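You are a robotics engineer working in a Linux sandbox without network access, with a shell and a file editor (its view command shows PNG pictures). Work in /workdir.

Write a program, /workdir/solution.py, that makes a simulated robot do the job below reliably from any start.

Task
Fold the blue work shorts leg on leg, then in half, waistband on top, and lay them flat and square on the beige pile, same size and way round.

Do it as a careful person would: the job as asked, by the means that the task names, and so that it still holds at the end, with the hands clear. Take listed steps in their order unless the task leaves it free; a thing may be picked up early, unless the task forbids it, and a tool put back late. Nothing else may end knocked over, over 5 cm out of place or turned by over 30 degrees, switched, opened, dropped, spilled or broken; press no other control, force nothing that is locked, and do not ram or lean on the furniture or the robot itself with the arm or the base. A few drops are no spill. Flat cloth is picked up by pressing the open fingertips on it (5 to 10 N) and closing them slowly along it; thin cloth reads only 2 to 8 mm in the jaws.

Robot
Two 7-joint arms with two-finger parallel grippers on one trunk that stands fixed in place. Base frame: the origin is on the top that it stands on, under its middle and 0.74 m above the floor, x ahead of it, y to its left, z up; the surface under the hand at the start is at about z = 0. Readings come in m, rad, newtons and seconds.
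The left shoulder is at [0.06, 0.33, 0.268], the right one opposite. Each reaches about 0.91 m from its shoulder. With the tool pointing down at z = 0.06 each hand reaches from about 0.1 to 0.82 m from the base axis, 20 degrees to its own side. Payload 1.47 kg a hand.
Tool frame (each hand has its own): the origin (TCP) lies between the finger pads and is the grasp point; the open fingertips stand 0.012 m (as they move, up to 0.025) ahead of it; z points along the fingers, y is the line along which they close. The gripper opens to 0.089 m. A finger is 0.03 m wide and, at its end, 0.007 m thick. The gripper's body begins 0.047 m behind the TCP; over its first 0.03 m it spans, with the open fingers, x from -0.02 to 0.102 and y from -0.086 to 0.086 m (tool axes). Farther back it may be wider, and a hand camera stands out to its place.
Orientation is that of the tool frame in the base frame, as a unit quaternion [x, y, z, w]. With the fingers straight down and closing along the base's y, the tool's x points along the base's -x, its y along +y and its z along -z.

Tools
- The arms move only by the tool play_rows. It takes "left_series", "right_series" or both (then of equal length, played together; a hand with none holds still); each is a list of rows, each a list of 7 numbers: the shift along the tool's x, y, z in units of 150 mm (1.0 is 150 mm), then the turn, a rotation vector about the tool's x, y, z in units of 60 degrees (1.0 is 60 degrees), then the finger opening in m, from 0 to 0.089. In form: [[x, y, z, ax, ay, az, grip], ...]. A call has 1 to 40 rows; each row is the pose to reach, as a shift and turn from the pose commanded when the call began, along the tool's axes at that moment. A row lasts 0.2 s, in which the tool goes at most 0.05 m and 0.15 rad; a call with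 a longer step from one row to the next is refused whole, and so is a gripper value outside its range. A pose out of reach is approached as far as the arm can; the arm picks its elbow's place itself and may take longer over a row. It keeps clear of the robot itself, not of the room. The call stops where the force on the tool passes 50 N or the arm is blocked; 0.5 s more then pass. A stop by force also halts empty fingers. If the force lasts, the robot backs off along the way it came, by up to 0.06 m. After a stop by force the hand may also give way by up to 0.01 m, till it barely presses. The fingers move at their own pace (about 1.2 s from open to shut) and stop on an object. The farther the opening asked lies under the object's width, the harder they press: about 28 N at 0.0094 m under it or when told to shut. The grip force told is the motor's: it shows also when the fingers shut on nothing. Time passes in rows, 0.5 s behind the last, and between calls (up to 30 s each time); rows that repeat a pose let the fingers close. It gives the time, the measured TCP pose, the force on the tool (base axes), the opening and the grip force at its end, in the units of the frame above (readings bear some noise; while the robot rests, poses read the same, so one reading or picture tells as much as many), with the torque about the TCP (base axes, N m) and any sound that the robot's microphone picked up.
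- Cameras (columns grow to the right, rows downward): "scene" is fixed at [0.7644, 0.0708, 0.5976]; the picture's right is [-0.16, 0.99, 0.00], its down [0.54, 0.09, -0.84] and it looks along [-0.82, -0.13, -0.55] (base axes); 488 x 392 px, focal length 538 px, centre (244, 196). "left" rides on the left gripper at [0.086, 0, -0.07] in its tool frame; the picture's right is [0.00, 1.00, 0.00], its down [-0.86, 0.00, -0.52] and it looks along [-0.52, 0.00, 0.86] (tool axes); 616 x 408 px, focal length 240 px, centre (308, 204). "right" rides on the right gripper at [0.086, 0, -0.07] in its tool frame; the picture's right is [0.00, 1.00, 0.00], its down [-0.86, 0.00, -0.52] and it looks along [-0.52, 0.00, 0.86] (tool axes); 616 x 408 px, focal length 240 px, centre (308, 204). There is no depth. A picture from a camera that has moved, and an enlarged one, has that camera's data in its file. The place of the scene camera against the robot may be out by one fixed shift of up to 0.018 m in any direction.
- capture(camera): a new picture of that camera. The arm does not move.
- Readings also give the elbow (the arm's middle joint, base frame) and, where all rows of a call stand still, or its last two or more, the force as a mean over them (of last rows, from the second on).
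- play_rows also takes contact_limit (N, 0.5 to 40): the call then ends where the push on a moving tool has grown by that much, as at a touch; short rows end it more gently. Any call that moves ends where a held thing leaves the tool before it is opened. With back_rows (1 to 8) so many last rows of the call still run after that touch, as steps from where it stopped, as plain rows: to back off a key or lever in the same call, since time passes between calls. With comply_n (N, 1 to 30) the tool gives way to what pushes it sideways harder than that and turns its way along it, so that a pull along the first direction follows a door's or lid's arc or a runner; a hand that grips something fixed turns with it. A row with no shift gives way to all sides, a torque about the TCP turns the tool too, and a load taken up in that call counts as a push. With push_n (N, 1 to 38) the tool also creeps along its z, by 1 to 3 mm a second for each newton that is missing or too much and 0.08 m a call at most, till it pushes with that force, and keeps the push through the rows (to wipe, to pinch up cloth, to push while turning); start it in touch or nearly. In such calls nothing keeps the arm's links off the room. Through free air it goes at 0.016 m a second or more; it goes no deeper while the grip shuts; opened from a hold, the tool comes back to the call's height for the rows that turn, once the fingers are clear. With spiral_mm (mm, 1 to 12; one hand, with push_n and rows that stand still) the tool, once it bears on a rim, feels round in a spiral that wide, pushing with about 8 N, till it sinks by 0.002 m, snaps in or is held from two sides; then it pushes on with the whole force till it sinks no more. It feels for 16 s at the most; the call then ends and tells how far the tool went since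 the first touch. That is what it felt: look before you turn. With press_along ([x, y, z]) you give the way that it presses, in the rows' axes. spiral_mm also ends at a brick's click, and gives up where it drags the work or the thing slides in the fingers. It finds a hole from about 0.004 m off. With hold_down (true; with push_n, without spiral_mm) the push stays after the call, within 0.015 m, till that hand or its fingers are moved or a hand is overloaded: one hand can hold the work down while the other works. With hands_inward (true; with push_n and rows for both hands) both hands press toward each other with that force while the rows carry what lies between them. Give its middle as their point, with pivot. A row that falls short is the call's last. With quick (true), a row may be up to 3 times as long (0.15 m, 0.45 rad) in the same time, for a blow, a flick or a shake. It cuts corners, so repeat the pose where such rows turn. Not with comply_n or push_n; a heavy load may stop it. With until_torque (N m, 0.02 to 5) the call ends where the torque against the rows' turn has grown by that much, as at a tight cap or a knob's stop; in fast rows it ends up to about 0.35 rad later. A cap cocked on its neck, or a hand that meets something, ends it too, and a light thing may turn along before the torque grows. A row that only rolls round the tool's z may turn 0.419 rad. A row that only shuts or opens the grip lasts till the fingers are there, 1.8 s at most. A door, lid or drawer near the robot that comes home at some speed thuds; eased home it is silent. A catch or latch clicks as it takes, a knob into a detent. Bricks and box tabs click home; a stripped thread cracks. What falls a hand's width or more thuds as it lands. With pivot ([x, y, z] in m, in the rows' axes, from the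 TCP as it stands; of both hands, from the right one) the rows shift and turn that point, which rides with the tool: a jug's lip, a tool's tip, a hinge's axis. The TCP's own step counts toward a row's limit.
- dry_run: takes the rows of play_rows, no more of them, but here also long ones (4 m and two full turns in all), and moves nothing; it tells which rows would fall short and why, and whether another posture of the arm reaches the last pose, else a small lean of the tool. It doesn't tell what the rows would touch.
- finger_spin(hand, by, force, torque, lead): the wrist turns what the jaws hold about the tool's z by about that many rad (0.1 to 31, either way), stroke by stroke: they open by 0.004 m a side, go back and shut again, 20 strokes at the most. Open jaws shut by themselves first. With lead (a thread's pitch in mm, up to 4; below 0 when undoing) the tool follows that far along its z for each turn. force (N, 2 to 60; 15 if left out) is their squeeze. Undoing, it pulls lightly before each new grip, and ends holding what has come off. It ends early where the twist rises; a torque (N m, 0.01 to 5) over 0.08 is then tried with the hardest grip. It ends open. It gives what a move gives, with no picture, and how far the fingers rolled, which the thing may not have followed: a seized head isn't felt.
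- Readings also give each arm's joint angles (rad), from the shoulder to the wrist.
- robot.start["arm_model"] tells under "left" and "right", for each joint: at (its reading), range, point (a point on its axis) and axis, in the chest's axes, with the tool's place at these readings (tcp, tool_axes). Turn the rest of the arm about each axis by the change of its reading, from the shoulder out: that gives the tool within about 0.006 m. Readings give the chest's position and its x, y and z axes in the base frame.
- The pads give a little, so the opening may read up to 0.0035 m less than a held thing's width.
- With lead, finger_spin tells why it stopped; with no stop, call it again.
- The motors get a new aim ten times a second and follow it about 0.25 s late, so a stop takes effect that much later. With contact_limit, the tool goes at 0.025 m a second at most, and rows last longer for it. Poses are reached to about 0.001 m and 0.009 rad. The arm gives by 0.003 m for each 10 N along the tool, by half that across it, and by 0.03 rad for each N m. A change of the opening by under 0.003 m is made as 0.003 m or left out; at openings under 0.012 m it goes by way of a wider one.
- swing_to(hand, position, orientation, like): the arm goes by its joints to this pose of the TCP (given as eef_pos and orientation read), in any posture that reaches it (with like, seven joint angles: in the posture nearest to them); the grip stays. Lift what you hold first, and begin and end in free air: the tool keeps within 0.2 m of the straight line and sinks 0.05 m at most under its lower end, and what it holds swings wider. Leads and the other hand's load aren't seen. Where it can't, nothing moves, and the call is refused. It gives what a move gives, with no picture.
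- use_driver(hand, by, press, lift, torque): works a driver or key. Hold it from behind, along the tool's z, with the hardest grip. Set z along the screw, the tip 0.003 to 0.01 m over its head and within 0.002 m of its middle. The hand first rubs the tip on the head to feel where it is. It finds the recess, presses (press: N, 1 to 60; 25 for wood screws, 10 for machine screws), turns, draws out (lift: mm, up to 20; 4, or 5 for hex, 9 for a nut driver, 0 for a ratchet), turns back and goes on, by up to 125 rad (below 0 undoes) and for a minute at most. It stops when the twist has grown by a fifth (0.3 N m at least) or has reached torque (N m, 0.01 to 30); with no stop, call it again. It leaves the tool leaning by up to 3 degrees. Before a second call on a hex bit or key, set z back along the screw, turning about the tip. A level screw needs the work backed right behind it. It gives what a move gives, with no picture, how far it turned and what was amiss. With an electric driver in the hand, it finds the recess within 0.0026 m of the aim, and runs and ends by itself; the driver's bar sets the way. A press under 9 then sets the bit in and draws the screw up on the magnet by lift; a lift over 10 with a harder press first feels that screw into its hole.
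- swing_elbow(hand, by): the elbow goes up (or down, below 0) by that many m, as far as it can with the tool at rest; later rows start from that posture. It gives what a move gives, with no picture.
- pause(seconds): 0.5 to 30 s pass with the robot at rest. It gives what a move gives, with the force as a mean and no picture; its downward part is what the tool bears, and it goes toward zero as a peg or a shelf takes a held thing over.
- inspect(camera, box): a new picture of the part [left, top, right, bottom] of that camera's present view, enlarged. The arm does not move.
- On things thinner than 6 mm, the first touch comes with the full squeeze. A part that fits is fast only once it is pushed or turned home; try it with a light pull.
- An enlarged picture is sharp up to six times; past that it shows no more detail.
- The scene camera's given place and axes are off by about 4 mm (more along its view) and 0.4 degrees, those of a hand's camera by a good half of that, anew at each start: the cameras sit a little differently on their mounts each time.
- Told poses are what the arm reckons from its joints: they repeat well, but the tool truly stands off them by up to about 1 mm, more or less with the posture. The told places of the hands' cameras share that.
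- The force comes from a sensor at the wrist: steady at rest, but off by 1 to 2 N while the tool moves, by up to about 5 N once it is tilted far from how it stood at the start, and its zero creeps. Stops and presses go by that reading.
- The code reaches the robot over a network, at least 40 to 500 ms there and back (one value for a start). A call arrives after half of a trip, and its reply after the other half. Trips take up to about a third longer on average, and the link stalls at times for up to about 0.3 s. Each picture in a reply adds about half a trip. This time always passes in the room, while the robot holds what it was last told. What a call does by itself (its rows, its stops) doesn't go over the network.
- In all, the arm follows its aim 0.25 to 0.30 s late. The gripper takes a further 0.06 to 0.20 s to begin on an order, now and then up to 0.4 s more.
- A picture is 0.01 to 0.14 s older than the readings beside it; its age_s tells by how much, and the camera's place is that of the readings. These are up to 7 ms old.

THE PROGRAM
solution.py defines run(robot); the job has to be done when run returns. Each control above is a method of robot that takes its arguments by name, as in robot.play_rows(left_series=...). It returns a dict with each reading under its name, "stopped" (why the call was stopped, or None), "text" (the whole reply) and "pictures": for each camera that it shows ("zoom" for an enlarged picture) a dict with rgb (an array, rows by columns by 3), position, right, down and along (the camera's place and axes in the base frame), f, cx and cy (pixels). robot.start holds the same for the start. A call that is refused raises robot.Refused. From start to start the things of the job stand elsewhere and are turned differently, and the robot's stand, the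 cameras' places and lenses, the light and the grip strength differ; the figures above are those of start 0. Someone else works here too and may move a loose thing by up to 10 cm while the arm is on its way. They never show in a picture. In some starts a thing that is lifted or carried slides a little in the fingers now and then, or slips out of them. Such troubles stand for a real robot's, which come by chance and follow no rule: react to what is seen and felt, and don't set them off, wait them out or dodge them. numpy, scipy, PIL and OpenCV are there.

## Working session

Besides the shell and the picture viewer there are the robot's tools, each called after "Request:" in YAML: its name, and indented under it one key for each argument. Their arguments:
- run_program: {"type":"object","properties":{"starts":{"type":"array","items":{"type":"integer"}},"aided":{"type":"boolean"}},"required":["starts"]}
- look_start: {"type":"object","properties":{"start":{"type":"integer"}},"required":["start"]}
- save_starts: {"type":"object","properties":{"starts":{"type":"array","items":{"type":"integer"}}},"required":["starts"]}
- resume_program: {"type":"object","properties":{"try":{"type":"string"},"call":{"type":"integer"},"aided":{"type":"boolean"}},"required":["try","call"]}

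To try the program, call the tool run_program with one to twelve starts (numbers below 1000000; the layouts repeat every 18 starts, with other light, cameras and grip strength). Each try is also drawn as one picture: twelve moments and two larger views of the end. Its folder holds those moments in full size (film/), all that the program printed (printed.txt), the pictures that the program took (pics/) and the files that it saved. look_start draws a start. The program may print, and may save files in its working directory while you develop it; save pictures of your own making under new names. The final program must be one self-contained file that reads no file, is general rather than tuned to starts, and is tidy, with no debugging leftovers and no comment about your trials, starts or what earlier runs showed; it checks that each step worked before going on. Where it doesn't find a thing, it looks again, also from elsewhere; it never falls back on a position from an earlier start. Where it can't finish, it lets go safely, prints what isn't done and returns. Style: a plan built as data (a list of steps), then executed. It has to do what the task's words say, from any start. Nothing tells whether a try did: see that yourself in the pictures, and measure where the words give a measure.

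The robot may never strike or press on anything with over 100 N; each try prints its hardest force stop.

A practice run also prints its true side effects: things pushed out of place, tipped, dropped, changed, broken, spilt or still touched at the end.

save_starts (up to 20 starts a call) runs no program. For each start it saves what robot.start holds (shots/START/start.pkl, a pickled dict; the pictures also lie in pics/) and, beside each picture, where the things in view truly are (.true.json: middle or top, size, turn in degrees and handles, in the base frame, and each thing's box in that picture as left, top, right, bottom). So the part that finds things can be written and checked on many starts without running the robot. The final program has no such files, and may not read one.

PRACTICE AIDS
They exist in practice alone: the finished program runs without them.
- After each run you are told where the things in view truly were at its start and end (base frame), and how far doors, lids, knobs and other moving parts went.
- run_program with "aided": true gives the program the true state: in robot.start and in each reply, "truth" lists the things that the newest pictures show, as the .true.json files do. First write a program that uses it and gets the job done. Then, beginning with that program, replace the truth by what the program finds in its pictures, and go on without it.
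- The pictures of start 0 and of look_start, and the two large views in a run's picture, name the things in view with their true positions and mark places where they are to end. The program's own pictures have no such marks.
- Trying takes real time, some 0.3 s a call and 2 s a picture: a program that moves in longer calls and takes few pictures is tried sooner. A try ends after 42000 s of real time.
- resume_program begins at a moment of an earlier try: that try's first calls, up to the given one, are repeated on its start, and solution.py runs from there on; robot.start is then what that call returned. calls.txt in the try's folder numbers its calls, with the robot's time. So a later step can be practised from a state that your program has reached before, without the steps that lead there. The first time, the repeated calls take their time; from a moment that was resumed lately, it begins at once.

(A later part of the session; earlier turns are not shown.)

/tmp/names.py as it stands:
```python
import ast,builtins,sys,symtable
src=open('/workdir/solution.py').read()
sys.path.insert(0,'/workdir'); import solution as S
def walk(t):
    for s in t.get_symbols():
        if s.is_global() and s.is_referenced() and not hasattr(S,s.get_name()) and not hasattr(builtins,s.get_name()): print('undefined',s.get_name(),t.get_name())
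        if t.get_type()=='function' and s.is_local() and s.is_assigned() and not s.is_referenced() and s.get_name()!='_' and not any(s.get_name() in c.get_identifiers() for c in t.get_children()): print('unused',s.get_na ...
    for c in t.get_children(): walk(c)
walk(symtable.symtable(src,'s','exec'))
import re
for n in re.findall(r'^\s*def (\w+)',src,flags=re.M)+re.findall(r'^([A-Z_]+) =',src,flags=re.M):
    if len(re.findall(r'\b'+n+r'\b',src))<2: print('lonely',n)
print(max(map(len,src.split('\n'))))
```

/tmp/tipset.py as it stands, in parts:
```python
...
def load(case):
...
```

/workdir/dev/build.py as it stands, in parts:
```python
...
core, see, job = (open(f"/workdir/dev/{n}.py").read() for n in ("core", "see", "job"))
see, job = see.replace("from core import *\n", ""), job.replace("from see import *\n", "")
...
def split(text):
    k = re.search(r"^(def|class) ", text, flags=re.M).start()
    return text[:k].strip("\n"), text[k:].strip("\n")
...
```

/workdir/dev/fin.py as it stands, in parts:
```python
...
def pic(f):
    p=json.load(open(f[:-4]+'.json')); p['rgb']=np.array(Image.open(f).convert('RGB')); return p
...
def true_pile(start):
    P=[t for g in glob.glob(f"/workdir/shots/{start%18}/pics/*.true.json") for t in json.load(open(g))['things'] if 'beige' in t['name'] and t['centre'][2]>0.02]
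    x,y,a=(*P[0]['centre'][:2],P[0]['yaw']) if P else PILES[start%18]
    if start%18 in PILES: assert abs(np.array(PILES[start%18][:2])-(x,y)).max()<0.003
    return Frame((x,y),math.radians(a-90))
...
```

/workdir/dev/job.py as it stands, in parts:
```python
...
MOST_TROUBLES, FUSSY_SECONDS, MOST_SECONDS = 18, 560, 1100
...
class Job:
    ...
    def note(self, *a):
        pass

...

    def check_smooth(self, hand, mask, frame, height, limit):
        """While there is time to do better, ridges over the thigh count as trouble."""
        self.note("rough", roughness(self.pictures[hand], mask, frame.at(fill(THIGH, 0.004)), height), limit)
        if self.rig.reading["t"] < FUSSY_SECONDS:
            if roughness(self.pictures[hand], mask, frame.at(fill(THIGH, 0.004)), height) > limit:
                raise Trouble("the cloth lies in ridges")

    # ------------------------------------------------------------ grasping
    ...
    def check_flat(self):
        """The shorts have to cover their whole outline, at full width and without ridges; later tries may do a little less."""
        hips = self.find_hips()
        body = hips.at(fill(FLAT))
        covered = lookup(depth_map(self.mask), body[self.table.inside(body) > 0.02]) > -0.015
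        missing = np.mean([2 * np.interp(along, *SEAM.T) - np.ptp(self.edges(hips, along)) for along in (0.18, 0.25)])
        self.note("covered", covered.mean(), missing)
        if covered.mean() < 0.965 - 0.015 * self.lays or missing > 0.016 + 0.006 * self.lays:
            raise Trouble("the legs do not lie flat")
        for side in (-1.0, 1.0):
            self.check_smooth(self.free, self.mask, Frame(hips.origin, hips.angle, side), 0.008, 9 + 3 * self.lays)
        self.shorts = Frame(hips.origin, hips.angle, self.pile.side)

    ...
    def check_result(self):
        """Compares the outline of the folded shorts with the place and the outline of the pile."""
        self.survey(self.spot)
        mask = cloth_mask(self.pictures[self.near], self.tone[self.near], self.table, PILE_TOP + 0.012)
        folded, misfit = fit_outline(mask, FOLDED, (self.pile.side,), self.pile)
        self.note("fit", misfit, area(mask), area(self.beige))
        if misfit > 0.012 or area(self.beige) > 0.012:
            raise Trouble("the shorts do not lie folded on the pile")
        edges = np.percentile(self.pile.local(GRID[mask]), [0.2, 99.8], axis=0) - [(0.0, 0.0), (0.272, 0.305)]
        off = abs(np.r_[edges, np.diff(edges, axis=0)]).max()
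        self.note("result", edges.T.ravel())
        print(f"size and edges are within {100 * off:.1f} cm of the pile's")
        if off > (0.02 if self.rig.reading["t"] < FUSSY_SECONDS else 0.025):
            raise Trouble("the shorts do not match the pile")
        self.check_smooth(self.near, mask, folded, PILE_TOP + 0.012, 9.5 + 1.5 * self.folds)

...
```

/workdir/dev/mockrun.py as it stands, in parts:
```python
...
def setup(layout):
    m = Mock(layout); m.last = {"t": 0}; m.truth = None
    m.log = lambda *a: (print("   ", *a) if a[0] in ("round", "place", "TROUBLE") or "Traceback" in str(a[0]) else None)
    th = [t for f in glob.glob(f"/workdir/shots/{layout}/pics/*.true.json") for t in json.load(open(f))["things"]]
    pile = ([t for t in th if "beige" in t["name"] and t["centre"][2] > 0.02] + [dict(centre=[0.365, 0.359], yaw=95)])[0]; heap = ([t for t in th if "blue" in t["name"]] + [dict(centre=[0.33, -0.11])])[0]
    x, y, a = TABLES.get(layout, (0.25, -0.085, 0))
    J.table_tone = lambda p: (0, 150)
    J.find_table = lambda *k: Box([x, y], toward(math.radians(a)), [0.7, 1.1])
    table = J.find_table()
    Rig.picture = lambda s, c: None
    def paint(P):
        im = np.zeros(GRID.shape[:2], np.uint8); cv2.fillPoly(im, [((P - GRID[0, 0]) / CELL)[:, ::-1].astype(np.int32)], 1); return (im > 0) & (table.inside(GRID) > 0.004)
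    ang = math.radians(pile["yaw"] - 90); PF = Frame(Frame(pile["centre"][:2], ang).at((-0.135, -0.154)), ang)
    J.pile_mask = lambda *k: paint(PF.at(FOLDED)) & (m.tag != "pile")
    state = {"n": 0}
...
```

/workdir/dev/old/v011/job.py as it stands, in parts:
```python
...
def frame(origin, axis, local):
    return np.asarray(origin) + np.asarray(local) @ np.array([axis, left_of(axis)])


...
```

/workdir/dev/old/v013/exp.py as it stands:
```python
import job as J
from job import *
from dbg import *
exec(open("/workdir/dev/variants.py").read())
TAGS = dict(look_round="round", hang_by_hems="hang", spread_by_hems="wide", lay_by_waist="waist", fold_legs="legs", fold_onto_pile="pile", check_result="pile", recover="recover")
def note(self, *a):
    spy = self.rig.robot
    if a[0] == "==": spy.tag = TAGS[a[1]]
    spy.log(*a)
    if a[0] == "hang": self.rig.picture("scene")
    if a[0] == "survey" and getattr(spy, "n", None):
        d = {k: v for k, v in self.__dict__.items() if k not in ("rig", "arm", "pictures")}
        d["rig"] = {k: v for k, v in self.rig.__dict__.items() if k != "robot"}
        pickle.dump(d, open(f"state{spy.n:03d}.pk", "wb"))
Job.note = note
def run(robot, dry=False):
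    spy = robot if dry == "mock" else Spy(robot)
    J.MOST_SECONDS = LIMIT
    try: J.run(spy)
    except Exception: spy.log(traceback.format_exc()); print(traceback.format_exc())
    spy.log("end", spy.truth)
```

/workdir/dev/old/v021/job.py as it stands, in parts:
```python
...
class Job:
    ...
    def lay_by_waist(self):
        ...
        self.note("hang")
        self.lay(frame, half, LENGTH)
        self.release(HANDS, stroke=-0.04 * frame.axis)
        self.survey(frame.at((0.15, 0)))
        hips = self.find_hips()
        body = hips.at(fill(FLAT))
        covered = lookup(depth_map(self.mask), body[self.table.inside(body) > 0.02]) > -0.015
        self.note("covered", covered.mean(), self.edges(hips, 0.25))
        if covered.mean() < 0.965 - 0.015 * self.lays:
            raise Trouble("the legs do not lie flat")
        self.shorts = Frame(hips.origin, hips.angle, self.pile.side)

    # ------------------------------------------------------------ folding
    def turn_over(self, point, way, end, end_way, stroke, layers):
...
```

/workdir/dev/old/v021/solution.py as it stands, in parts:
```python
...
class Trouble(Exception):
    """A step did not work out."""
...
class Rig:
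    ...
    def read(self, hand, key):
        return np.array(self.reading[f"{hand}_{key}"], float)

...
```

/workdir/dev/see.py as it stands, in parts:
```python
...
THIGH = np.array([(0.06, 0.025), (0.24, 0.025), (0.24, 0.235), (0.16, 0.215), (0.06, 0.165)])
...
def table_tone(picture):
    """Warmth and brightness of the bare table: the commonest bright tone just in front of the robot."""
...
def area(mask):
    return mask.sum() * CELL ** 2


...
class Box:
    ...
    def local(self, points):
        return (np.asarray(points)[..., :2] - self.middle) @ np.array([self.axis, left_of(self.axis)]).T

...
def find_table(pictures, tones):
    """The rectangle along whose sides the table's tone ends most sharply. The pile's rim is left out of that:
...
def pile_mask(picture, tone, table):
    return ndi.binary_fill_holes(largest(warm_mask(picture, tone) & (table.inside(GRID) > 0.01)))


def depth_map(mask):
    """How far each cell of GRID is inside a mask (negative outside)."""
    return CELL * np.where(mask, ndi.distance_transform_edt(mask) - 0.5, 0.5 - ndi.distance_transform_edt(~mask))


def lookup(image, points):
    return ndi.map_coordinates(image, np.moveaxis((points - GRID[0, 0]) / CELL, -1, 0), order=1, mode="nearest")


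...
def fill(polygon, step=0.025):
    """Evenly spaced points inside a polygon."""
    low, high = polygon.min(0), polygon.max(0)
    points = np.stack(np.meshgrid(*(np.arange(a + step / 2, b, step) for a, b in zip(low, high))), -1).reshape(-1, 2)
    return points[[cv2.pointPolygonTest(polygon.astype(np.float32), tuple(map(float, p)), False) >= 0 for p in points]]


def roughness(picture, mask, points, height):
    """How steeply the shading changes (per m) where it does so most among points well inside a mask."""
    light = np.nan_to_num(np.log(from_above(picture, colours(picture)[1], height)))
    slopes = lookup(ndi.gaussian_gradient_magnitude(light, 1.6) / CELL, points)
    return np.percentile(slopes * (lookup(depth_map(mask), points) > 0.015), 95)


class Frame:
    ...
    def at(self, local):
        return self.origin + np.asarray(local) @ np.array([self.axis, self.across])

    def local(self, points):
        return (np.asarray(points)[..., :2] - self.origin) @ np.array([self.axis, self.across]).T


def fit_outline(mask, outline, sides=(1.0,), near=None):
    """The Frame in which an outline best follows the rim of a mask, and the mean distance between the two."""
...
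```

```bash
cd /workdir && sed -i 's/^    J.table_tone = lambda p: (0, 150)/    J.table_tone = lambda p: (0, 150); J.roughness = lambda *k: 0.0/' dev/mockrun.py && (time N=2 python3 /tmp/clear.py 0 1 2 3 4 5 6 7 8 > /tmp/c1.txt 2>&1 &) ; time N=2 python3 /tmp/clear.py 9 10 11 12 13 14 15 16 17 > /tmp/c2.txt 2>&1; sleep 5; cat /tmp/c1.txt /tmp/c2.txt | cut -c1-250
```

```text
LAYOUT 0 set() t 178 ['place 0.5704942195516445 [0.24 0.1 ] 0.0', 'place 0.21814704336410537 [0.58 0.1 ] 3.2288591161895095', "size and edges are within 1.8 cm of the pile's", 'Done: the shorts lie folded on the pile.'] swings 0
   l round r0.781@0 p0.22 e0.000 q-0.5 | hang r0.703@18 p0.24 e0.000 q0.4 | wide r0.716@60 p0.30 e0.000 q0.4 | waist r0.728@106 p0.29 e0.000 q0.6 | legs r0.490@148 p0.16 e0.000 q1.0 | pile r0.442@164 p0.16 e0.000 q0.7
   r round r0.211@3 p0.22 e0.000 q-0.5 | hang r0.224@22 p0.23 e0.000 q0.3 | wide r0.252@75 p0.24 e0.000 q0.5 | waist r0.252@103 p0.21 e0.000 q0.8 | legs r0.195@145 p0.29 e0.000 q-0.2 | pile r0.150@164 p0.18 e0.000 q-0.1
LAYOUT 1 set() t 186 ['place 0.5900571789711545 [ 0.19 -0.18] 0.0', 'place 0.397081361697581 [ 0.25 -0.14] 0.17453292519943295', "size and edges are within 1.8 cm of the pile's", 'Done: the shorts lie folded on the pile.'] swings 0
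   l round r0.203@13 p0.14 e0.000 q0.1 | hang r0.186@29 p0.23 e0.000 q0.2 | wide r0.203@83 p0.21 e0.000 q0.5 | waist r0.203@111 p0.19 e0.000 q0.6 | legs r0.153@153 p0.30 e0.000 q-0.2 | pile r0.115@173 p0.25 e0.000 q0.3
   r round r0.716@10 p0.22 e0.000 q-0.3 | hang r0.616@25 p0.24 e0.000 q0.4 | wide r0.690@67 p0.30 e0.000 q0.4 | waist r0.689@114 p0.29 e0.000 q0.4 | legs r0.465@156 p0.20 e0.000 q1.1 | pile r0.346@173 p0.15 e0.000 q0.9
LAYOUT 2 set() t 187 ['place -0.3194082719140373 [0.16 0.16] -0.08726646259971647', 'place 0.16187659371283053 [0.24 0.03] -0.6108652381980153', "size and edges are within 1.8 cm of the pile's", 'Done: the shorts lie folded on the pile.'] swings 0
   l round r0.229@14 p0.14 e0.000 q0.2 | hang r0.129@30 p0.25 e0.000 q0.2 | wide r0.076@75 p0.24 e0.000 q-0.1 | waist r0.229@111 p0.29 e0.000 q0.6 | legs r0.212@117 p0.31 e0.000 q-0.3 | pile r0.172@173 p0.31 e0.000 q0.6
   r round r0.604@11 p0.22 e0.000 q-0.3 | hang r0.501@27 p0.24 e0.000 q0.2 | wide r0.467@75 p0.20 e0.000 q0.3 | waist r0.499@90 p0.15 e0.000 q0.4 | legs r0.315@157 p0.16 e0.000 q1.1 | pile r0.344@184 p0.16 e0.000 q0.9
LAYOUT 3 {'left'} t 207 ['place 0.7000000000000002 [ 0.15 -0.27] 0.0', 'place 0.3514030692193527 [ 0.28 -0.27] 0.08726646259971647', "size and edges are within 1.9 cm of the pile's", 'Done: the shorts lie folded on the pile.'] swings 11
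   l round r0.066@1 p0.14 e0.000 q0.1 | hang r0.128@28 p0.10 e0.000 q-0.4 | wide r0.110@92 p0.12 e0.000 q-0.4 | waist r0.110@127 p0.08 e0.000 q-0.4 | legs r0.110@169 p0.15 e0.000 q-0.7 | pile r0.093@190 p0.15 e0.000 q-0.4
   r round r0.495@7 p0.09 e0.000 q-0.7 | hang r0.535@13 p0.24 e0.000 q0.5 | wide r0.639@95 p0.28 e0.000 q0.4 | waist r0.622@130 p0.29 e0.000 q0.5 | legs r0.419@172 p0.26 e0.000 q1.0 | pile r0.359@190 p0.18 e0.000 q0.5
LAYOUT 4 {'left'} t 202 ['place 0.6464803674323552 [ 0.15 -0.23] 0.0', 'place 0.36721721910255956 [ 0.28 -0.2 ] 0.0', "size and edges are within 1.8 cm of the pile's", 'Done: the shorts lie folded on the pile.'] swings 9
   l round r0.159@1 p0.14 e0.000 q0.1 | hang r0.189@28 p0.10 e0.000 q-0.3 | wide r0.205@89 p0.10 e0.000 q-0.6 | waist r0.205@123 p0.10 e0.000 q-0.4 | legs r0.198@146 p0.15 e0.000 q-0.7 | pile r0.137@186 p0.13 e0.000 q-0.3
   r round r0.621@7 p0.20 e0.000 q-0.5 | hang r0.630@13 p0.24 e0.000 q0.6 | wide r0.692@74 p0.26 e0.000 q0.3 | waist r0.676@126 p0.33 e0.000 q0.5 | legs r0.490@168 p0.24 e0.000 q1.1 | pile r0.361@186 p0.14 e0.000 q0.4
LAYOUT 5 {'left'} t 201 ['place 0.6641304347825941 [ 0.18 -0.21] 0.0', 'place 0.361487505710795 [ 0.28 -0.21] 0.0', "size and edges are within 1.8 cm of the pile's", 'Done: the shorts lie folded on the pile.'] swings 8
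   l round r0.160@2 p0.14 e0.000 q0.3 | hang r0.192@29 p0.10 e0.000 q-0.3 | wide r0.213@90 p0.09 e0.000 q-0.6 | waist r0.213@123 p0.11 e0.000 q-0.4 | legs r0.206@146 p0.15 e0.000 q-0.7 | pile r0.175@185 p0.16 e0.000 q-0.3
   r round r0.621@8 p0.22 e0.000 q-0.4 | hang r0.630@14 p0.24 e0.000 q0.6 | wide r0.695@93 p0.27 e0.000 q0.4 | waist r0.687@126 p0.33 e0.000 q0.5 | legs r0.500@168 p0.25 e0.000 q1.1 | pile r0.424@184 p0.19 e0.000 q0.7
LAYOUT 6 {'left'} t 206 ['place 0.6591304347825964 [ 0.15 -0.32] 0.0', 'place 0.2782859533832712 [ 0.27 -0.36] 0.17453292519943295', "size and edges are within 1.8 cm of the pile's", 'Done: the shorts lie folded on the pile.'] swings 11
   l round r0.066@1 p0.14 e0.000 q0.3 | hang r0.132@71 p0.10 e0.000 q-0.3 | wide r0.109@92 p0.09 e0.000 q-0.4 | waist r0.109@125 p0.08 e0.000 q-0.4 | legs r0.109@167 p0.16 e0.000 q-0.7 | pile r0.109@200 p0.12 e0.000 q-0.3
   r round r0.521@7 p0.22 e0.000 q-0.4 | hang r0.537@13 p0.24 e0.000 q0.5 | wide r0.657@95 p0.30 e0.000 q0.5 | waist r0.648@124 p0.26 e0.000 q0.5 | legs r0.432@166 p0.28 e0.000 q0.9 | pile r0.444@192 p0.20 e0.000 q0.6
LAYOUT 7 {'left'} t 209 ['place 0.7000000000000002 [ 0.15 -0.32] 0.0', 'place 0.23773125370503678 [ 0.25 -0.27] 0.0', "size and edges are within 1.8 cm of the pile's", 'Done: the shorts lie folded on the pile.'] swings 12
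   l round r0.040@1 p0.14 e0.000 q0.1 | hang r0.100@28 p0.10 e0.000 q-0.4 | wide r0.080@91 p0.09 e0.000 q-0.5 | waist r0.078@127 p0.09 e0.000 q-0.4 | legs r0.080@169 p0.16 e0.000 q-0.7 | pile r0.077@197 p0.12 e0.000 q-0.4
   r round r0.476@7 p0.22 e0.000 q-0.3 | hang r0.493@13 p0.23 e0.000 q0.5 | wide r0.612@94 p0.28 e0.000 q0.4 | waist r0.588@126 p0.28 e0.000 q0.3 | legs r0.392@172 p0.25 e0.000 q1.0 | pile r0.372@193 p0.16 e0.000 q0.6
LAYOUT 8 {'left'} t 208 ['place 0.6501771159318084 [ 0.15 -0.29] 0.0', 'place 0.3433756807109544 [ 0.28 -0.27] 0.08726646259971647', "size and edges are within 1.7 cm of the pile's", 'Done: the shorts lie folded on the pile.'] swings 11
   l round r0.067@1 p0.14 e0.000 q0.2 | hang r0.111@28 p0.09 e0.000 q-0.3 | wide r0.093@91 p0.11 e0.000 q-0.5 | waist r0.093@128 p0.08 e0.000 q-0.4 | legs r0.093@170 p0.15 e0.000 q-0.7 | pile r0.091@191 p0.12 e0.000 q-0.4
   r round r0.521@7 p0.22 e0.000 q-0.5 | hang r0.537@13 p0.24 e0.000 q0.5 | wide r0.648@94 p0.27 e0.000 q0.4 | waist r0.622@131 p0.29 e0.000 q0.5 | legs r0.419@173 p0.26 e0.000 q1.0 | pile r0.356@191 p0.12 e0.000 q0.3
LAYOUT 9 {'left'} t 216 ['place 0.6782608695652045 [ 0.15 -0.29] 0.0', 'place 0.3389876584997486 [ 0.28 -0.29] 0.08726646259971647', "size and edges are within 1.9 cm of the pile's", 'Done: the shorts lie folded on the pile.'] swings 15
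   l round r0.067@1 p0.14 e0.000 q0.2 | hang r0.120@28 p0.09 e0.000 q-0.4 | wide r0.097@95 p0.09 e0.000 q-0.7 | waist r0.097@131 p0.10 e0.000 q-0.3 | legs r0.097@174 p0.16 e0.000 q-0.7 | pile r0.097@210 p0.15 e0.000 q-0.3
   r round r0.521@7 p0.22 e0.000 q-0.4 | hang r0.538@13 p0.24 e0.000 q0.5 | wide r0.648@98 p0.27 e0.000 q0.4 | waist r0.633@134 p0.28 e0.000 q0.5 | legs r0.428@177 p0.26 e0.000 q1.0 | pile r0.416@200 p0.17 e0.000 q0.6
LAYOUT 10 {'left'} t 202 ['place 0.6648919761639723 [ 0.15 -0.21] 0.0', 'place 0.36760604019329846 [ 0.28 -0.2 ] 0.0', "size and edges are within 1.8 cm of the pile's", 'Done: the shorts lie folded on the pile.'] swings 9
   l round r0.152@0 p0.14 e0.000 q0.1 | hang r0.192@28 p0.10 e0.000 q-0.3 | wide r0.211@89 p0.11 e0.000 q-0.5 | waist r0.205@122 p0.10 e0.000 q-0.4 | legs r0.198@165 p0.15 e0.000 q-0.7 | pile r0.123@186 p0.10 e0.000 q-0.4
   r round r0.621@7 p0.21 e0.000 q-0.5 | hang r0.628@13 p0.23 e0.000 q0.6 | wide r0.692@74 p0.25 e0.000 q0.3 | waist r0.676@126 p0.33 e0.000 q0.5 | legs r0.490@168 p0.24 e0.000 q1.1 | pile r0.339@186 p0.14 e0.000 q0.4
LAYOUT 11 {'left'} t 210 ['place 0.6818018385742558 [ 0.15 -0.32] 0.0', 'place 0.23773125370503678 [ 0.25 -0.27] 0.0', "size and edges are within 1.9 cm of the pile's", 'Done: the shorts lie folded on the pile.'] swings 12
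   l round r0.040@1 p0.14 e0.000 q0.2 | hang r0.088@66 p0.10 e0.000 q-0.4 | wide r0.080@92 p0.11 e0.000 q-0.4 | waist r0.080@128 p0.09 e0.000 q-0.3 | legs r0.080@170 p0.16 e0.000 q-0.7 | pile r0.073@194 p0.12 e0.000 q-0.5
   r round r0.476@7 p0.19 e0.000 q-0.7 | hang r0.492@13 p0.24 e0.000 q0.5 | wide r0.581@74 p0.28 e0.000 q0.4 | waist r0.588@127 p0.28 e0.000 q0.3 | legs r0.392@173 p0.25 e0.000 q1.0 | pile r0.313@193 p0.15 e0.000 q0.4
LAYOUT 12 {'left'} t 199 ['place 0.6930019019385026 [ 0.19 -0.18] 0.0', 'place 0.38524463708890166 [ 0.28 -0.17] 0.0', "size and edges are within 1.9 cm of the pile's", 'Done: the shorts lie folded on the pile.'] swings 7
   l round r0.155@10 p0.14 e0.000 q0.2 | hang r0.145@28 p0.11 e0.000 q-0.3 | wide r0.155@92 p0.14 e0.000 q-0.4 | waist r0.155@121 p0.11 e0.000 q-0.4 | legs r0.155@163 p0.14 e0.000 q-0.7 | pile r0.129@184 p0.12 e0.000 q-0.3
   r round r0.621@7 p0.22 e0.000 q-0.4 | hang r0.567@22 p0.24 e0.000 q0.5 | wide r0.645@76 p0.28 e0.000 q0.4 | waist r0.650@124 p0.32 e0.000 q0.5 | legs r0.463@166 p0.24 e0.000 q1.1 | pile r0.296@183 p0.17 e0.000 q0.9
LAYOUT 13 {'left'} t 211 ['place 0.6632608695652048 [ 0.15 -0.3 ] 0.0', 'place 0.3391000955330076 [ 0.28 -0.29] 0.08726646259971647', "size and edges are within 1.9 cm of the pile's", 'Done: the shorts lie folded on the pile.'] swings 12
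   l round r0.067@1 p0.14 e0.000 q0.2 | hang r0.113@29 p0.09 e0.000 q-0.3 | wide r0.092@92 p0.10 e0.000 q-0.4 | waist r0.092@129 p0.10 e0.000 q-0.3 | legs r0.092@171 p0.16 e0.000 q-0.7 | pile r0.092@205 p0.12 e0.000 q-0.4
   r round r0.521@7 p0.21 e0.000 q-0.5 | hang r0.528@13 p0.23 e0.000 q0.6 | wide r0.657@95 p0.29 e0.000 q0.5 | waist r0.631@128 p0.27 e0.000 q0.5 | legs r0.428@174 p0.26 e0.000 q1.0 | pile r0.419@195 p0.16 e0.000 q0.5
LAYOUT 14 set() t 179 ['place -0.2561830965067965 [0.15 0.16] -0.08726646259971647', 'place 0.26738353303126117 [0.24 0.06] -0.6108652381980153', "size and edges are within 1.9 cm of the pile's", 'Done: the shorts lie folded on the pile.'] swings 0
   l round r0.212@6 p0.22 e0.000 q-0.3 | hang r0.133@23 p0.25 e0.000 q0.1 | wide r0.076@68 p0.24 e0.000 q-0.1 | waist r0.212@104 p0.30 e0.000 q0.6 | legs r0.194@110 p0.30 e0.000 q-0.2 | pile r0.135@166 p0.32 e0.000 q0.5
   r round r0.604@3 p0.22 e0.000 q-0.7 | hang r0.509@20 p0.18 e0.000 q0.3 | wide r0.472@68 p0.19 e0.000 q0.3 | waist r0.507@107 p0.14 e0.000 q0.4 | legs r0.303@150 p0.16 e0.000 q1.1 | pile r0.352@166 p0.16 e0.000 q0.8
LAYOUT 15 {'left'} t 208 ['place 0.6647086761594634 [ 0.15 -0.29] 0.0', 'place 0.3388310766508314 [ 0.28 -0.29] 0.08726646259971647', "size and edges are within 1.9 cm of the pile's", 'Done: the shorts lie folded on the pile.'] swings 11
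   l round r0.065@1 p0.14 e0.000 q0.1 | hang r0.119@28 p0.09 e0.000 q-0.4 | wide r0.096@91 p0.11 e0.000 q-0.5 | waist r0.096@127 p0.10 e0.000 q-0.3 | legs r0.096@170 p0.16 e0.000 q-0.7 | pile r0.085@191 p0.11 e0.000 q-0.4
   r round r0.521@7 p0.20 e0.000 q-0.5 | hang r0.541@13 p0.24 e0.000 q0.5 | wide r0.648@90 p0.26 e0.000 q0.4 | waist r0.633@130 p0.28 e0.000 q0.5 | legs r0.428@173 p0.26 e0.000 q1.0 | pile r0.341@191 p0.13 e0.000 q0.3
LAYOUT 16 set() t 179 ['place 0.590130055288102 [ 0.19 -0.18] 0.0', 'place 0.38400821000783425 [ 0.27 -0.15] 0.08726646259971647', "size and edges are within 1.9 cm of the pile's", 'Done: the shorts lie folded on the pile.'] swings 0
   l round r0.189@0 p0.22 e0.000 q-0.3 | hang r0.195@22 p0.23 e0.000 q0.2 | wide r0.214@75 p0.22 e0.000 q0.4 | waist r0.202@103 p0.22 e0.000 q0.6 | legs r0.177@146 p0.30 e0.000 q-0.3 | pile r0.110@165 p0.27 e0.000 q0.4
   r round r0.716@3 p0.22 e0.000 q-0.7 | hang r0.665@18 p0.23 e0.000 q0.5 | wide r0.697@60 p0.30 e0.000 q0.4 | waist r0.717@106 p0.31 e0.000 q0.4 | legs r0.506@149 p0.22 e0.000 q1.1 | pile r0.345@165 p0.15 e0.000 q0.8
LAYOUT 17 {'left'} t 210 ['place 0.6999999999999871 [ 0.15 -0.29] 0.0', 'place 0.3210054309732223 [ 0.31 -0.21] 0.0', "size and edges are within 1.8 cm of the pile's", 'Done: the shorts lie folded on the pile.'] swings 10
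   l round r0.066@1 p0.14 e0.000 q0.1 | hang r0.128@28 p0.10 e0.000 q-0.4 | wide r0.106@91 p0.11 e0.000 q-0.4 | waist r0.106@124 p0.11 e0.000 q-0.4 | legs r0.106@147 p0.15 e0.000 q-0.7 | pile r0.101@194 p0.14 e0.000 q-0.4
   r round r0.521@7 p0.22 e0.000 q-0.4 | hang r0.534@13 p0.24 e0.000 q0.5 | wide r0.648@94 p0.27 e0.000 q0.4 | waist r0.584@127 p0.31 e0.000 q0.4 | legs r0.417@176 p0.26 e0.000 q1.1 | pile r0.355@194 p0.16 e0.000 q0.4
real	1m30.219s
user	1m27.663s
sys	0m1.767s

real	1m31.441s
user	1m28.530s
sys	0m1.716s
```

```bash
cd /workdir && cat > /tmp/fin5.py <<'E'
import sys,pickle; sys.path.insert(0,'/workdir/dev')
from stages import *
FN=pickle.load(open('/tmp/finals.pk','rb'))
for f in FN:
    name,p,mask,F=f[:4]
    d='/workdir/runs/'+name
    fs=sorted(glob.glob(d+'/pics/*.png'))
    P=[pic(f)|dict(name=os.path.basename(f)[:-4]) for f in fs[:8] if not os.path.basename(f).startswith('000') and 'scene' not in f][:2]
    pics={q['name'].split('_')[1]:q for q in P}; tone={h:table_tone(q) for h,q in pics.items()}; table=find_table(pics,tone)
    h=p['name'].split('_')[1]
    b=pile_mask(p,tone[h],table); T=true_pile(int(name.split('start')[1]))
    e=np.percentile(T.local(GRID[mask]),[0.2,99.8],axis=0)-[(-0.139,-0.1585),(0.139,0.1585)]
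    out=-lookup(depth_map(mask),GRID[b]).min() if b.any() else 0
    print(name,'beige %.4f'%area(b),'farthest %.3f'%out,e.T.ravel())
E
python3 /tmp/fin5.py
```

```text
016_start162 beige 0.0043 farthest 0.054 [ 0.006  0.008 -0.011 -0.012]
016_start164 beige 0.0021 farthest 0.254 [0.024 0.017 0.001 0.001]
016_start165 beige 0.0006 farthest 0.029 [ 0.024  0.016 -0.014 -0.002]
016_start166 beige 0.0036 farthest 0.315 [0.025 0.009 0.007 0.003]
016_start178 beige 0.0013 farthest 0.358 [ 0.021  0.019 -0.003 -0.009]
018_start169 beige 0.0024 farthest 0.547 [-0.002 -0.008  0.005 -0.022]
018_start198 beige 0.0009 farthest 0.617 [-0.018 -0.01   0.004 -0.014]
018_start203 beige 0.0040 farthest 0.319 [-0.006  0.003  0.014 -0.023]
018_start204 beige 0.0057 farthest 0.663 [0.004 0.016 0.002 0.   ]
018_start206 beige 0.0011 farthest 0.513 [ 0.01   0.005 -0.002 -0.008]
019_start187 beige 0.0043 farthest 0.352 [ 0.005  0.001  0.    -0.014]
019_start191 beige 0.0020 farthest 0.307 [-0.013 -0.003 -0.002 -0.036]
019_start208 beige 0.0012 farthest 0.288 [-0.001 -0.005  0.012 -0.004]
019_start211 beige 0.0011 farthest 0.256 [-0.014 -0.009  0.004 -0.023]
020_start228 beige 0.0024 farthest 0.341 [ 0.018  0.001 -0.002 -0.017]
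020_start230 beige 0.0045 farthest 0.284 [ 0.001 -0.009  0.006 -0.009]
020_start231 beige 0.0026 farthest 0.282 [ 0.016  0.009  0.004 -0.023]
020_start233 beige 0.0044 farthest 0.311 [-0.006 -0.008  0.007 -0.02 ]
021_start361 beige 0.0013 farthest 0.340 [ 0.006  0.003 -0.    -0.02 ]
021_start365 beige 0.0050 farthest 0.330 [ 0.003 -0.011  0.009 -0.018]
021_start366 beige 0.0036 farthest 0.666 [ 0.003 -0.002  0.012 -0.03 ]
021_start366 beige 0.0036 farthest 0.664 [ 0.003 -0.005  0.002 -0.018]
021_start367 beige 0.0051 farthest 0.343 [ 0.001 -0.009  0.012 -0.009]
021_start368 beige 0.0037 farthest 0.273 [ 0.007 -0.003  0.006 -0.019]
021_start369 beige 0.0023 farthest 0.506 [ 0.001 -0.008  0.001 -0.006]
021_start370 beige 0.0036 farthest 0.300 [ 0.011 -0.001 -0.013 -0.01 ]
021_start372 beige 0.0015 farthest 0.691 [ 0.    -0.002 -0.001 -0.022]
021_start376 beige 0.0008 farthest 0.306 [ 0.005  0.007 -0.002 -0.021]
021_start377 beige 0.0031 farthest 0.300 [ 0.005 -0.01   0.009 -0.018]
```

```bash
cd /workdir && python3 - <<'E'
def sub(path, old, new):
    s=open(path).read(); assert s.count(old)==1,(old,s.count(old)); open(path,'w').write(s.replace(old,new))
J='dev/job.py'
sub(J,'''    def check_smooth(self, hand, mask, frame, height, limit):
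        """While there is time to do better, ridges over the thigh count as trouble."""
        self.note("rough", roughness(self.pictures[hand], mask, frame.at(fill(THIGH, 0.004)), height), limit)
        if self.rig.reading["t"] < FUSSY_SECONDS:
            if roughness(self.pictures[hand], mask, frame.at(fill(THIGH, 0.004)), height) > limit:
                raise Trouble("the cloth lies in ridges")
''','''    def fussy(self):
        """Whether there is still time to do a step again for a small flaw."""
        return self.rig.reading["t"] < FUSSY_SECONDS

    def check_smooth(self, hand, mask, frame, height, limit):
        self.note("rough", roughness(self.pictures[hand], mask, frame.at(fill(THIGH, 0.004)), height), limit)
        if self.fussy() and roughness(self.pictures[hand], mask, frame.at(fill(THIGH, 0.004)), height) > limit:
            raise Trouble("the cloth lies in ridges")
''')
sub(J,'''        if covered.mean() < 0.965 - 0.015 * self.lays or missing > 0.016 + 0.006 * self.lays:
            raise Trouble("the legs do not lie flat")
''','''        if covered.mean() < 0.965 - 0.015 * self.lays:
            raise Trouble("the legs do not lie flat")
        if missing > (0.016 + 0.006 * self.lays if self.fussy() else 0.02 + 0.015 * self.lays):
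            raise Trouble("the hips do not lie at their full width")
''')
sub(J,'''(0.02 if self.rig.reading["t"] < FUSSY_SECONDS else 0.025)''','''(0.02 if self.fussy() else 0.025)''')
sub(J,'area(self.beige) > 0.012','area(self.beige) > 0.008')
E
N=2 python3 /tmp/clear.py 0 3 | cut -c1-220; python3 dev/build.py && python3 /tmp/names.py && cat > /tmp/real.py <<'E'
"""the new checks on real pictures"""
import sys,pickle,types; sys.path.insert(0,'/workdir'); sys.path.insert(0,'/workdir/dev')
import solution as S, numpy as np, glob, os
from stages import pic, true_pile
import see
R=pickle.load(open('/tmp/seqs.pk','rb'))
for name,F,Q in R:
    d='/workdir/runs/'+name; fs=sorted(glob.glob(d+'/pics/*.png'))
    P=[pic(f)|dict(name=os.path.basename(f)[:-4]) for f in fs[:8] if not os.path.basename(f).startswith('000') and 'scene' not in f][:2]
    pics={q['name'].split('_')[1]:q for q in P}; tone={h:S.table_tone(q) for h,q in pics.items()}
    j=S.Job.__new__(S.Job); j.table=S.find_table(pics,tone); j.mask=Q[0]['mask']; j.free='x'; j.pictures={'x':Q[0]}; j.lays=1
    j.rig=types.SimpleNamespace(reading={'t':100}); j.pile=types.SimpleNamespace(side=1.0)
    try: j.check_flat(); r='ok'
    except S.Trouble as t: r=str(t)
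    j.mask=Q[2]['mask']; j.pictures={'x':Q[2]}
    strip,m=S.fit_outline(j.mask,S.STRIP,(1.0,),F)
    print(name,r,'| strip %.1f %.1f'%(1000*m,S.roughness(Q[2],j.mask,strip.at(S.fill(S.THIGH,0.004)),0.014)))
E
python3 /tmp/real.py
```

```text
LAYOUT 0 set() t 178 ['place 0.5704942195516445 [0.24 0.1 ] 0.0', 'place 0.21814704336410537 [0.58 0.1 ] 3.2288591161895095', "size and edges are within 1.8 cm of the pile's", 'Done: the shorts lie folded on the pile.'] 
   l round r0.781@0 p0.22 e0.000 q-0.5 | hang r0.703@18 p0.24 e0.000 q0.4 | wide r0.716@60 p0.30 e0.000 q0.4 | waist r0.728@106 p0.29 e0.000 q0.6 | legs r0.490@148 p0.16 e0.000 q1.0 | pile r0.442@164 p0.16 e0.000 q0.7
   r round r0.211@3 p0.22 e0.000 q-0.5 | hang r0.224@22 p0.23 e0.000 q0.3 | wide r0.252@75 p0.24 e0.000 q0.5 | waist r0.252@103 p0.21 e0.000 q0.8 | legs r0.195@145 p0.29 e0.000 q-0.2 | pile r0.150@164 p0.18 e0.000 q-0.1
LAYOUT 3 {'left'} t 207 ['place 0.7000000000000002 [ 0.15 -0.27] 0.0', 'place 0.3514030692193527 [ 0.28 -0.27] 0.08726646259971647', "size and edges are within 1.9 cm of the pile's", 'Done: the shorts lie folded on the p
   l round r0.066@1 p0.14 e0.000 q0.1 | hang r0.128@28 p0.10 e0.000 q-0.4 | wide r0.110@92 p0.12 e0.000 q-0.4 | waist r0.110@127 p0.08 e0.000 q-0.4 | legs r0.110@169 p0.15 e0.000 q-0.7 | pile r0.093@190 p0.15 e0.000 q-0.
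   r round r0.495@7 p0.09 e0.000 q-0.7 | hang r0.535@13 p0.24 e0.000 q0.5 | wide r0.639@95 p0.28 e0.000 q0.4 | waist r0.622@130 p0.29 e0.000 q0.5 | legs r0.419@172 p0.26 e0.000 q1.0 | pile r0.359@190 p0.18 e0.000 q0.5
unused axes play
unused ticks move
unused ticks trace
unused x find_pile
unused y find_pile
unused height find_pile
unused p survey
unused point pinch
unused yaw pinch
unused widths pinch
unused least pinch
unused apart put_down
unused score pick_up
unused line keep_turns
unused rig lay_by_waist
unused hips lay_by_waist
unused p let_go
lonely run
134
016_start162 ok | strip 3.5 9.8
016_start164 ok | strip 2.2 10.9
016_start165 ok | strip 2.4 16.1
016_start166 ok | strip 2.6 11.6
016_start178 ok | strip 3.3 10.2
018_start169 ok | strip 2.1 3.6
018_start198 ok | strip 1.5 6.0
018_start203 ok | strip 4.5 14.0
018_start204 ok | strip 8.2 29.5
018_start204 ok | strip 6.4 19.1
018_start206 ok | strip 7.2 3.8
018_start209 ok | strip 17.1 22.9
019_start187 the hips do not lie at their full width | strip 6.0 25.1
019_start187 ok | strip 2.3 6.4
019_start191 the hips do not lie at their full width | strip 4.7 23.3
019_start207 ok | strip 5.5 30.9
019_start208 ok | strip 2.3 4.3
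019_start211 ok | strip 4.2 2.9
020_start217 ok | strip 5.9 11.6
020_start228 ok | strip 3.7 5.4
020_start230 ok | strip 2.2 11.1
020_start231 the cloth lies in ridges | strip 2.7 17.5
020_start233 ok | strip 2.9 13.0
021_start361 the cloth lies in ridges | strip 2.5 14.4
021_start362 ok | strip 2.3 10.8
021_start365 the hips do not lie at their full width | strip 1.8 8.5
021_start366 the hips do not lie at their full width | strip 4.2 12.0
021_start366 ok | strip 7.4 4.2
021_start366 ok | strip 2.7 9.2
021_start367 the cloth lies in ridges | strip 2.8 15.7
021_start368 the hips do not lie at their full width | strip 9.1 9.5
021_start368 ok | strip 2.4 4.6
021_start369 ok | strip 2.2 5.3
021_start370 the hips do not lie at their full width | strip 3.2 16.1
021_start372 ok | strip 3.1 3.4
021_start376 the hips do not lie at their full width | strip 3.5 11.2
021_start377 ok | strip 2.0 21.4
```

```bash
cd /workdir && mkdir -p dev/old/v023 && cp dev/core.py dev/see.py dev/job.py dev/old/v023/ && cp solution.py dev/final_023.py && head -5 solution.py && wc -l solution.py
```

```text
"""Folds the blue shorts leg on leg and then in half, and lays them square on the beige pile.

The shorts are hung up and taken by their lowest corner until the hands hold both hems. They are spread out by the
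hems, laid flat by the waistband, folded like a page, lifted at the second fold and drawn onto the pile. The hand
cameras check each stage, and after any trouble the job goes on from the latest step that the cloth's state allows.
1125 solution.py
```

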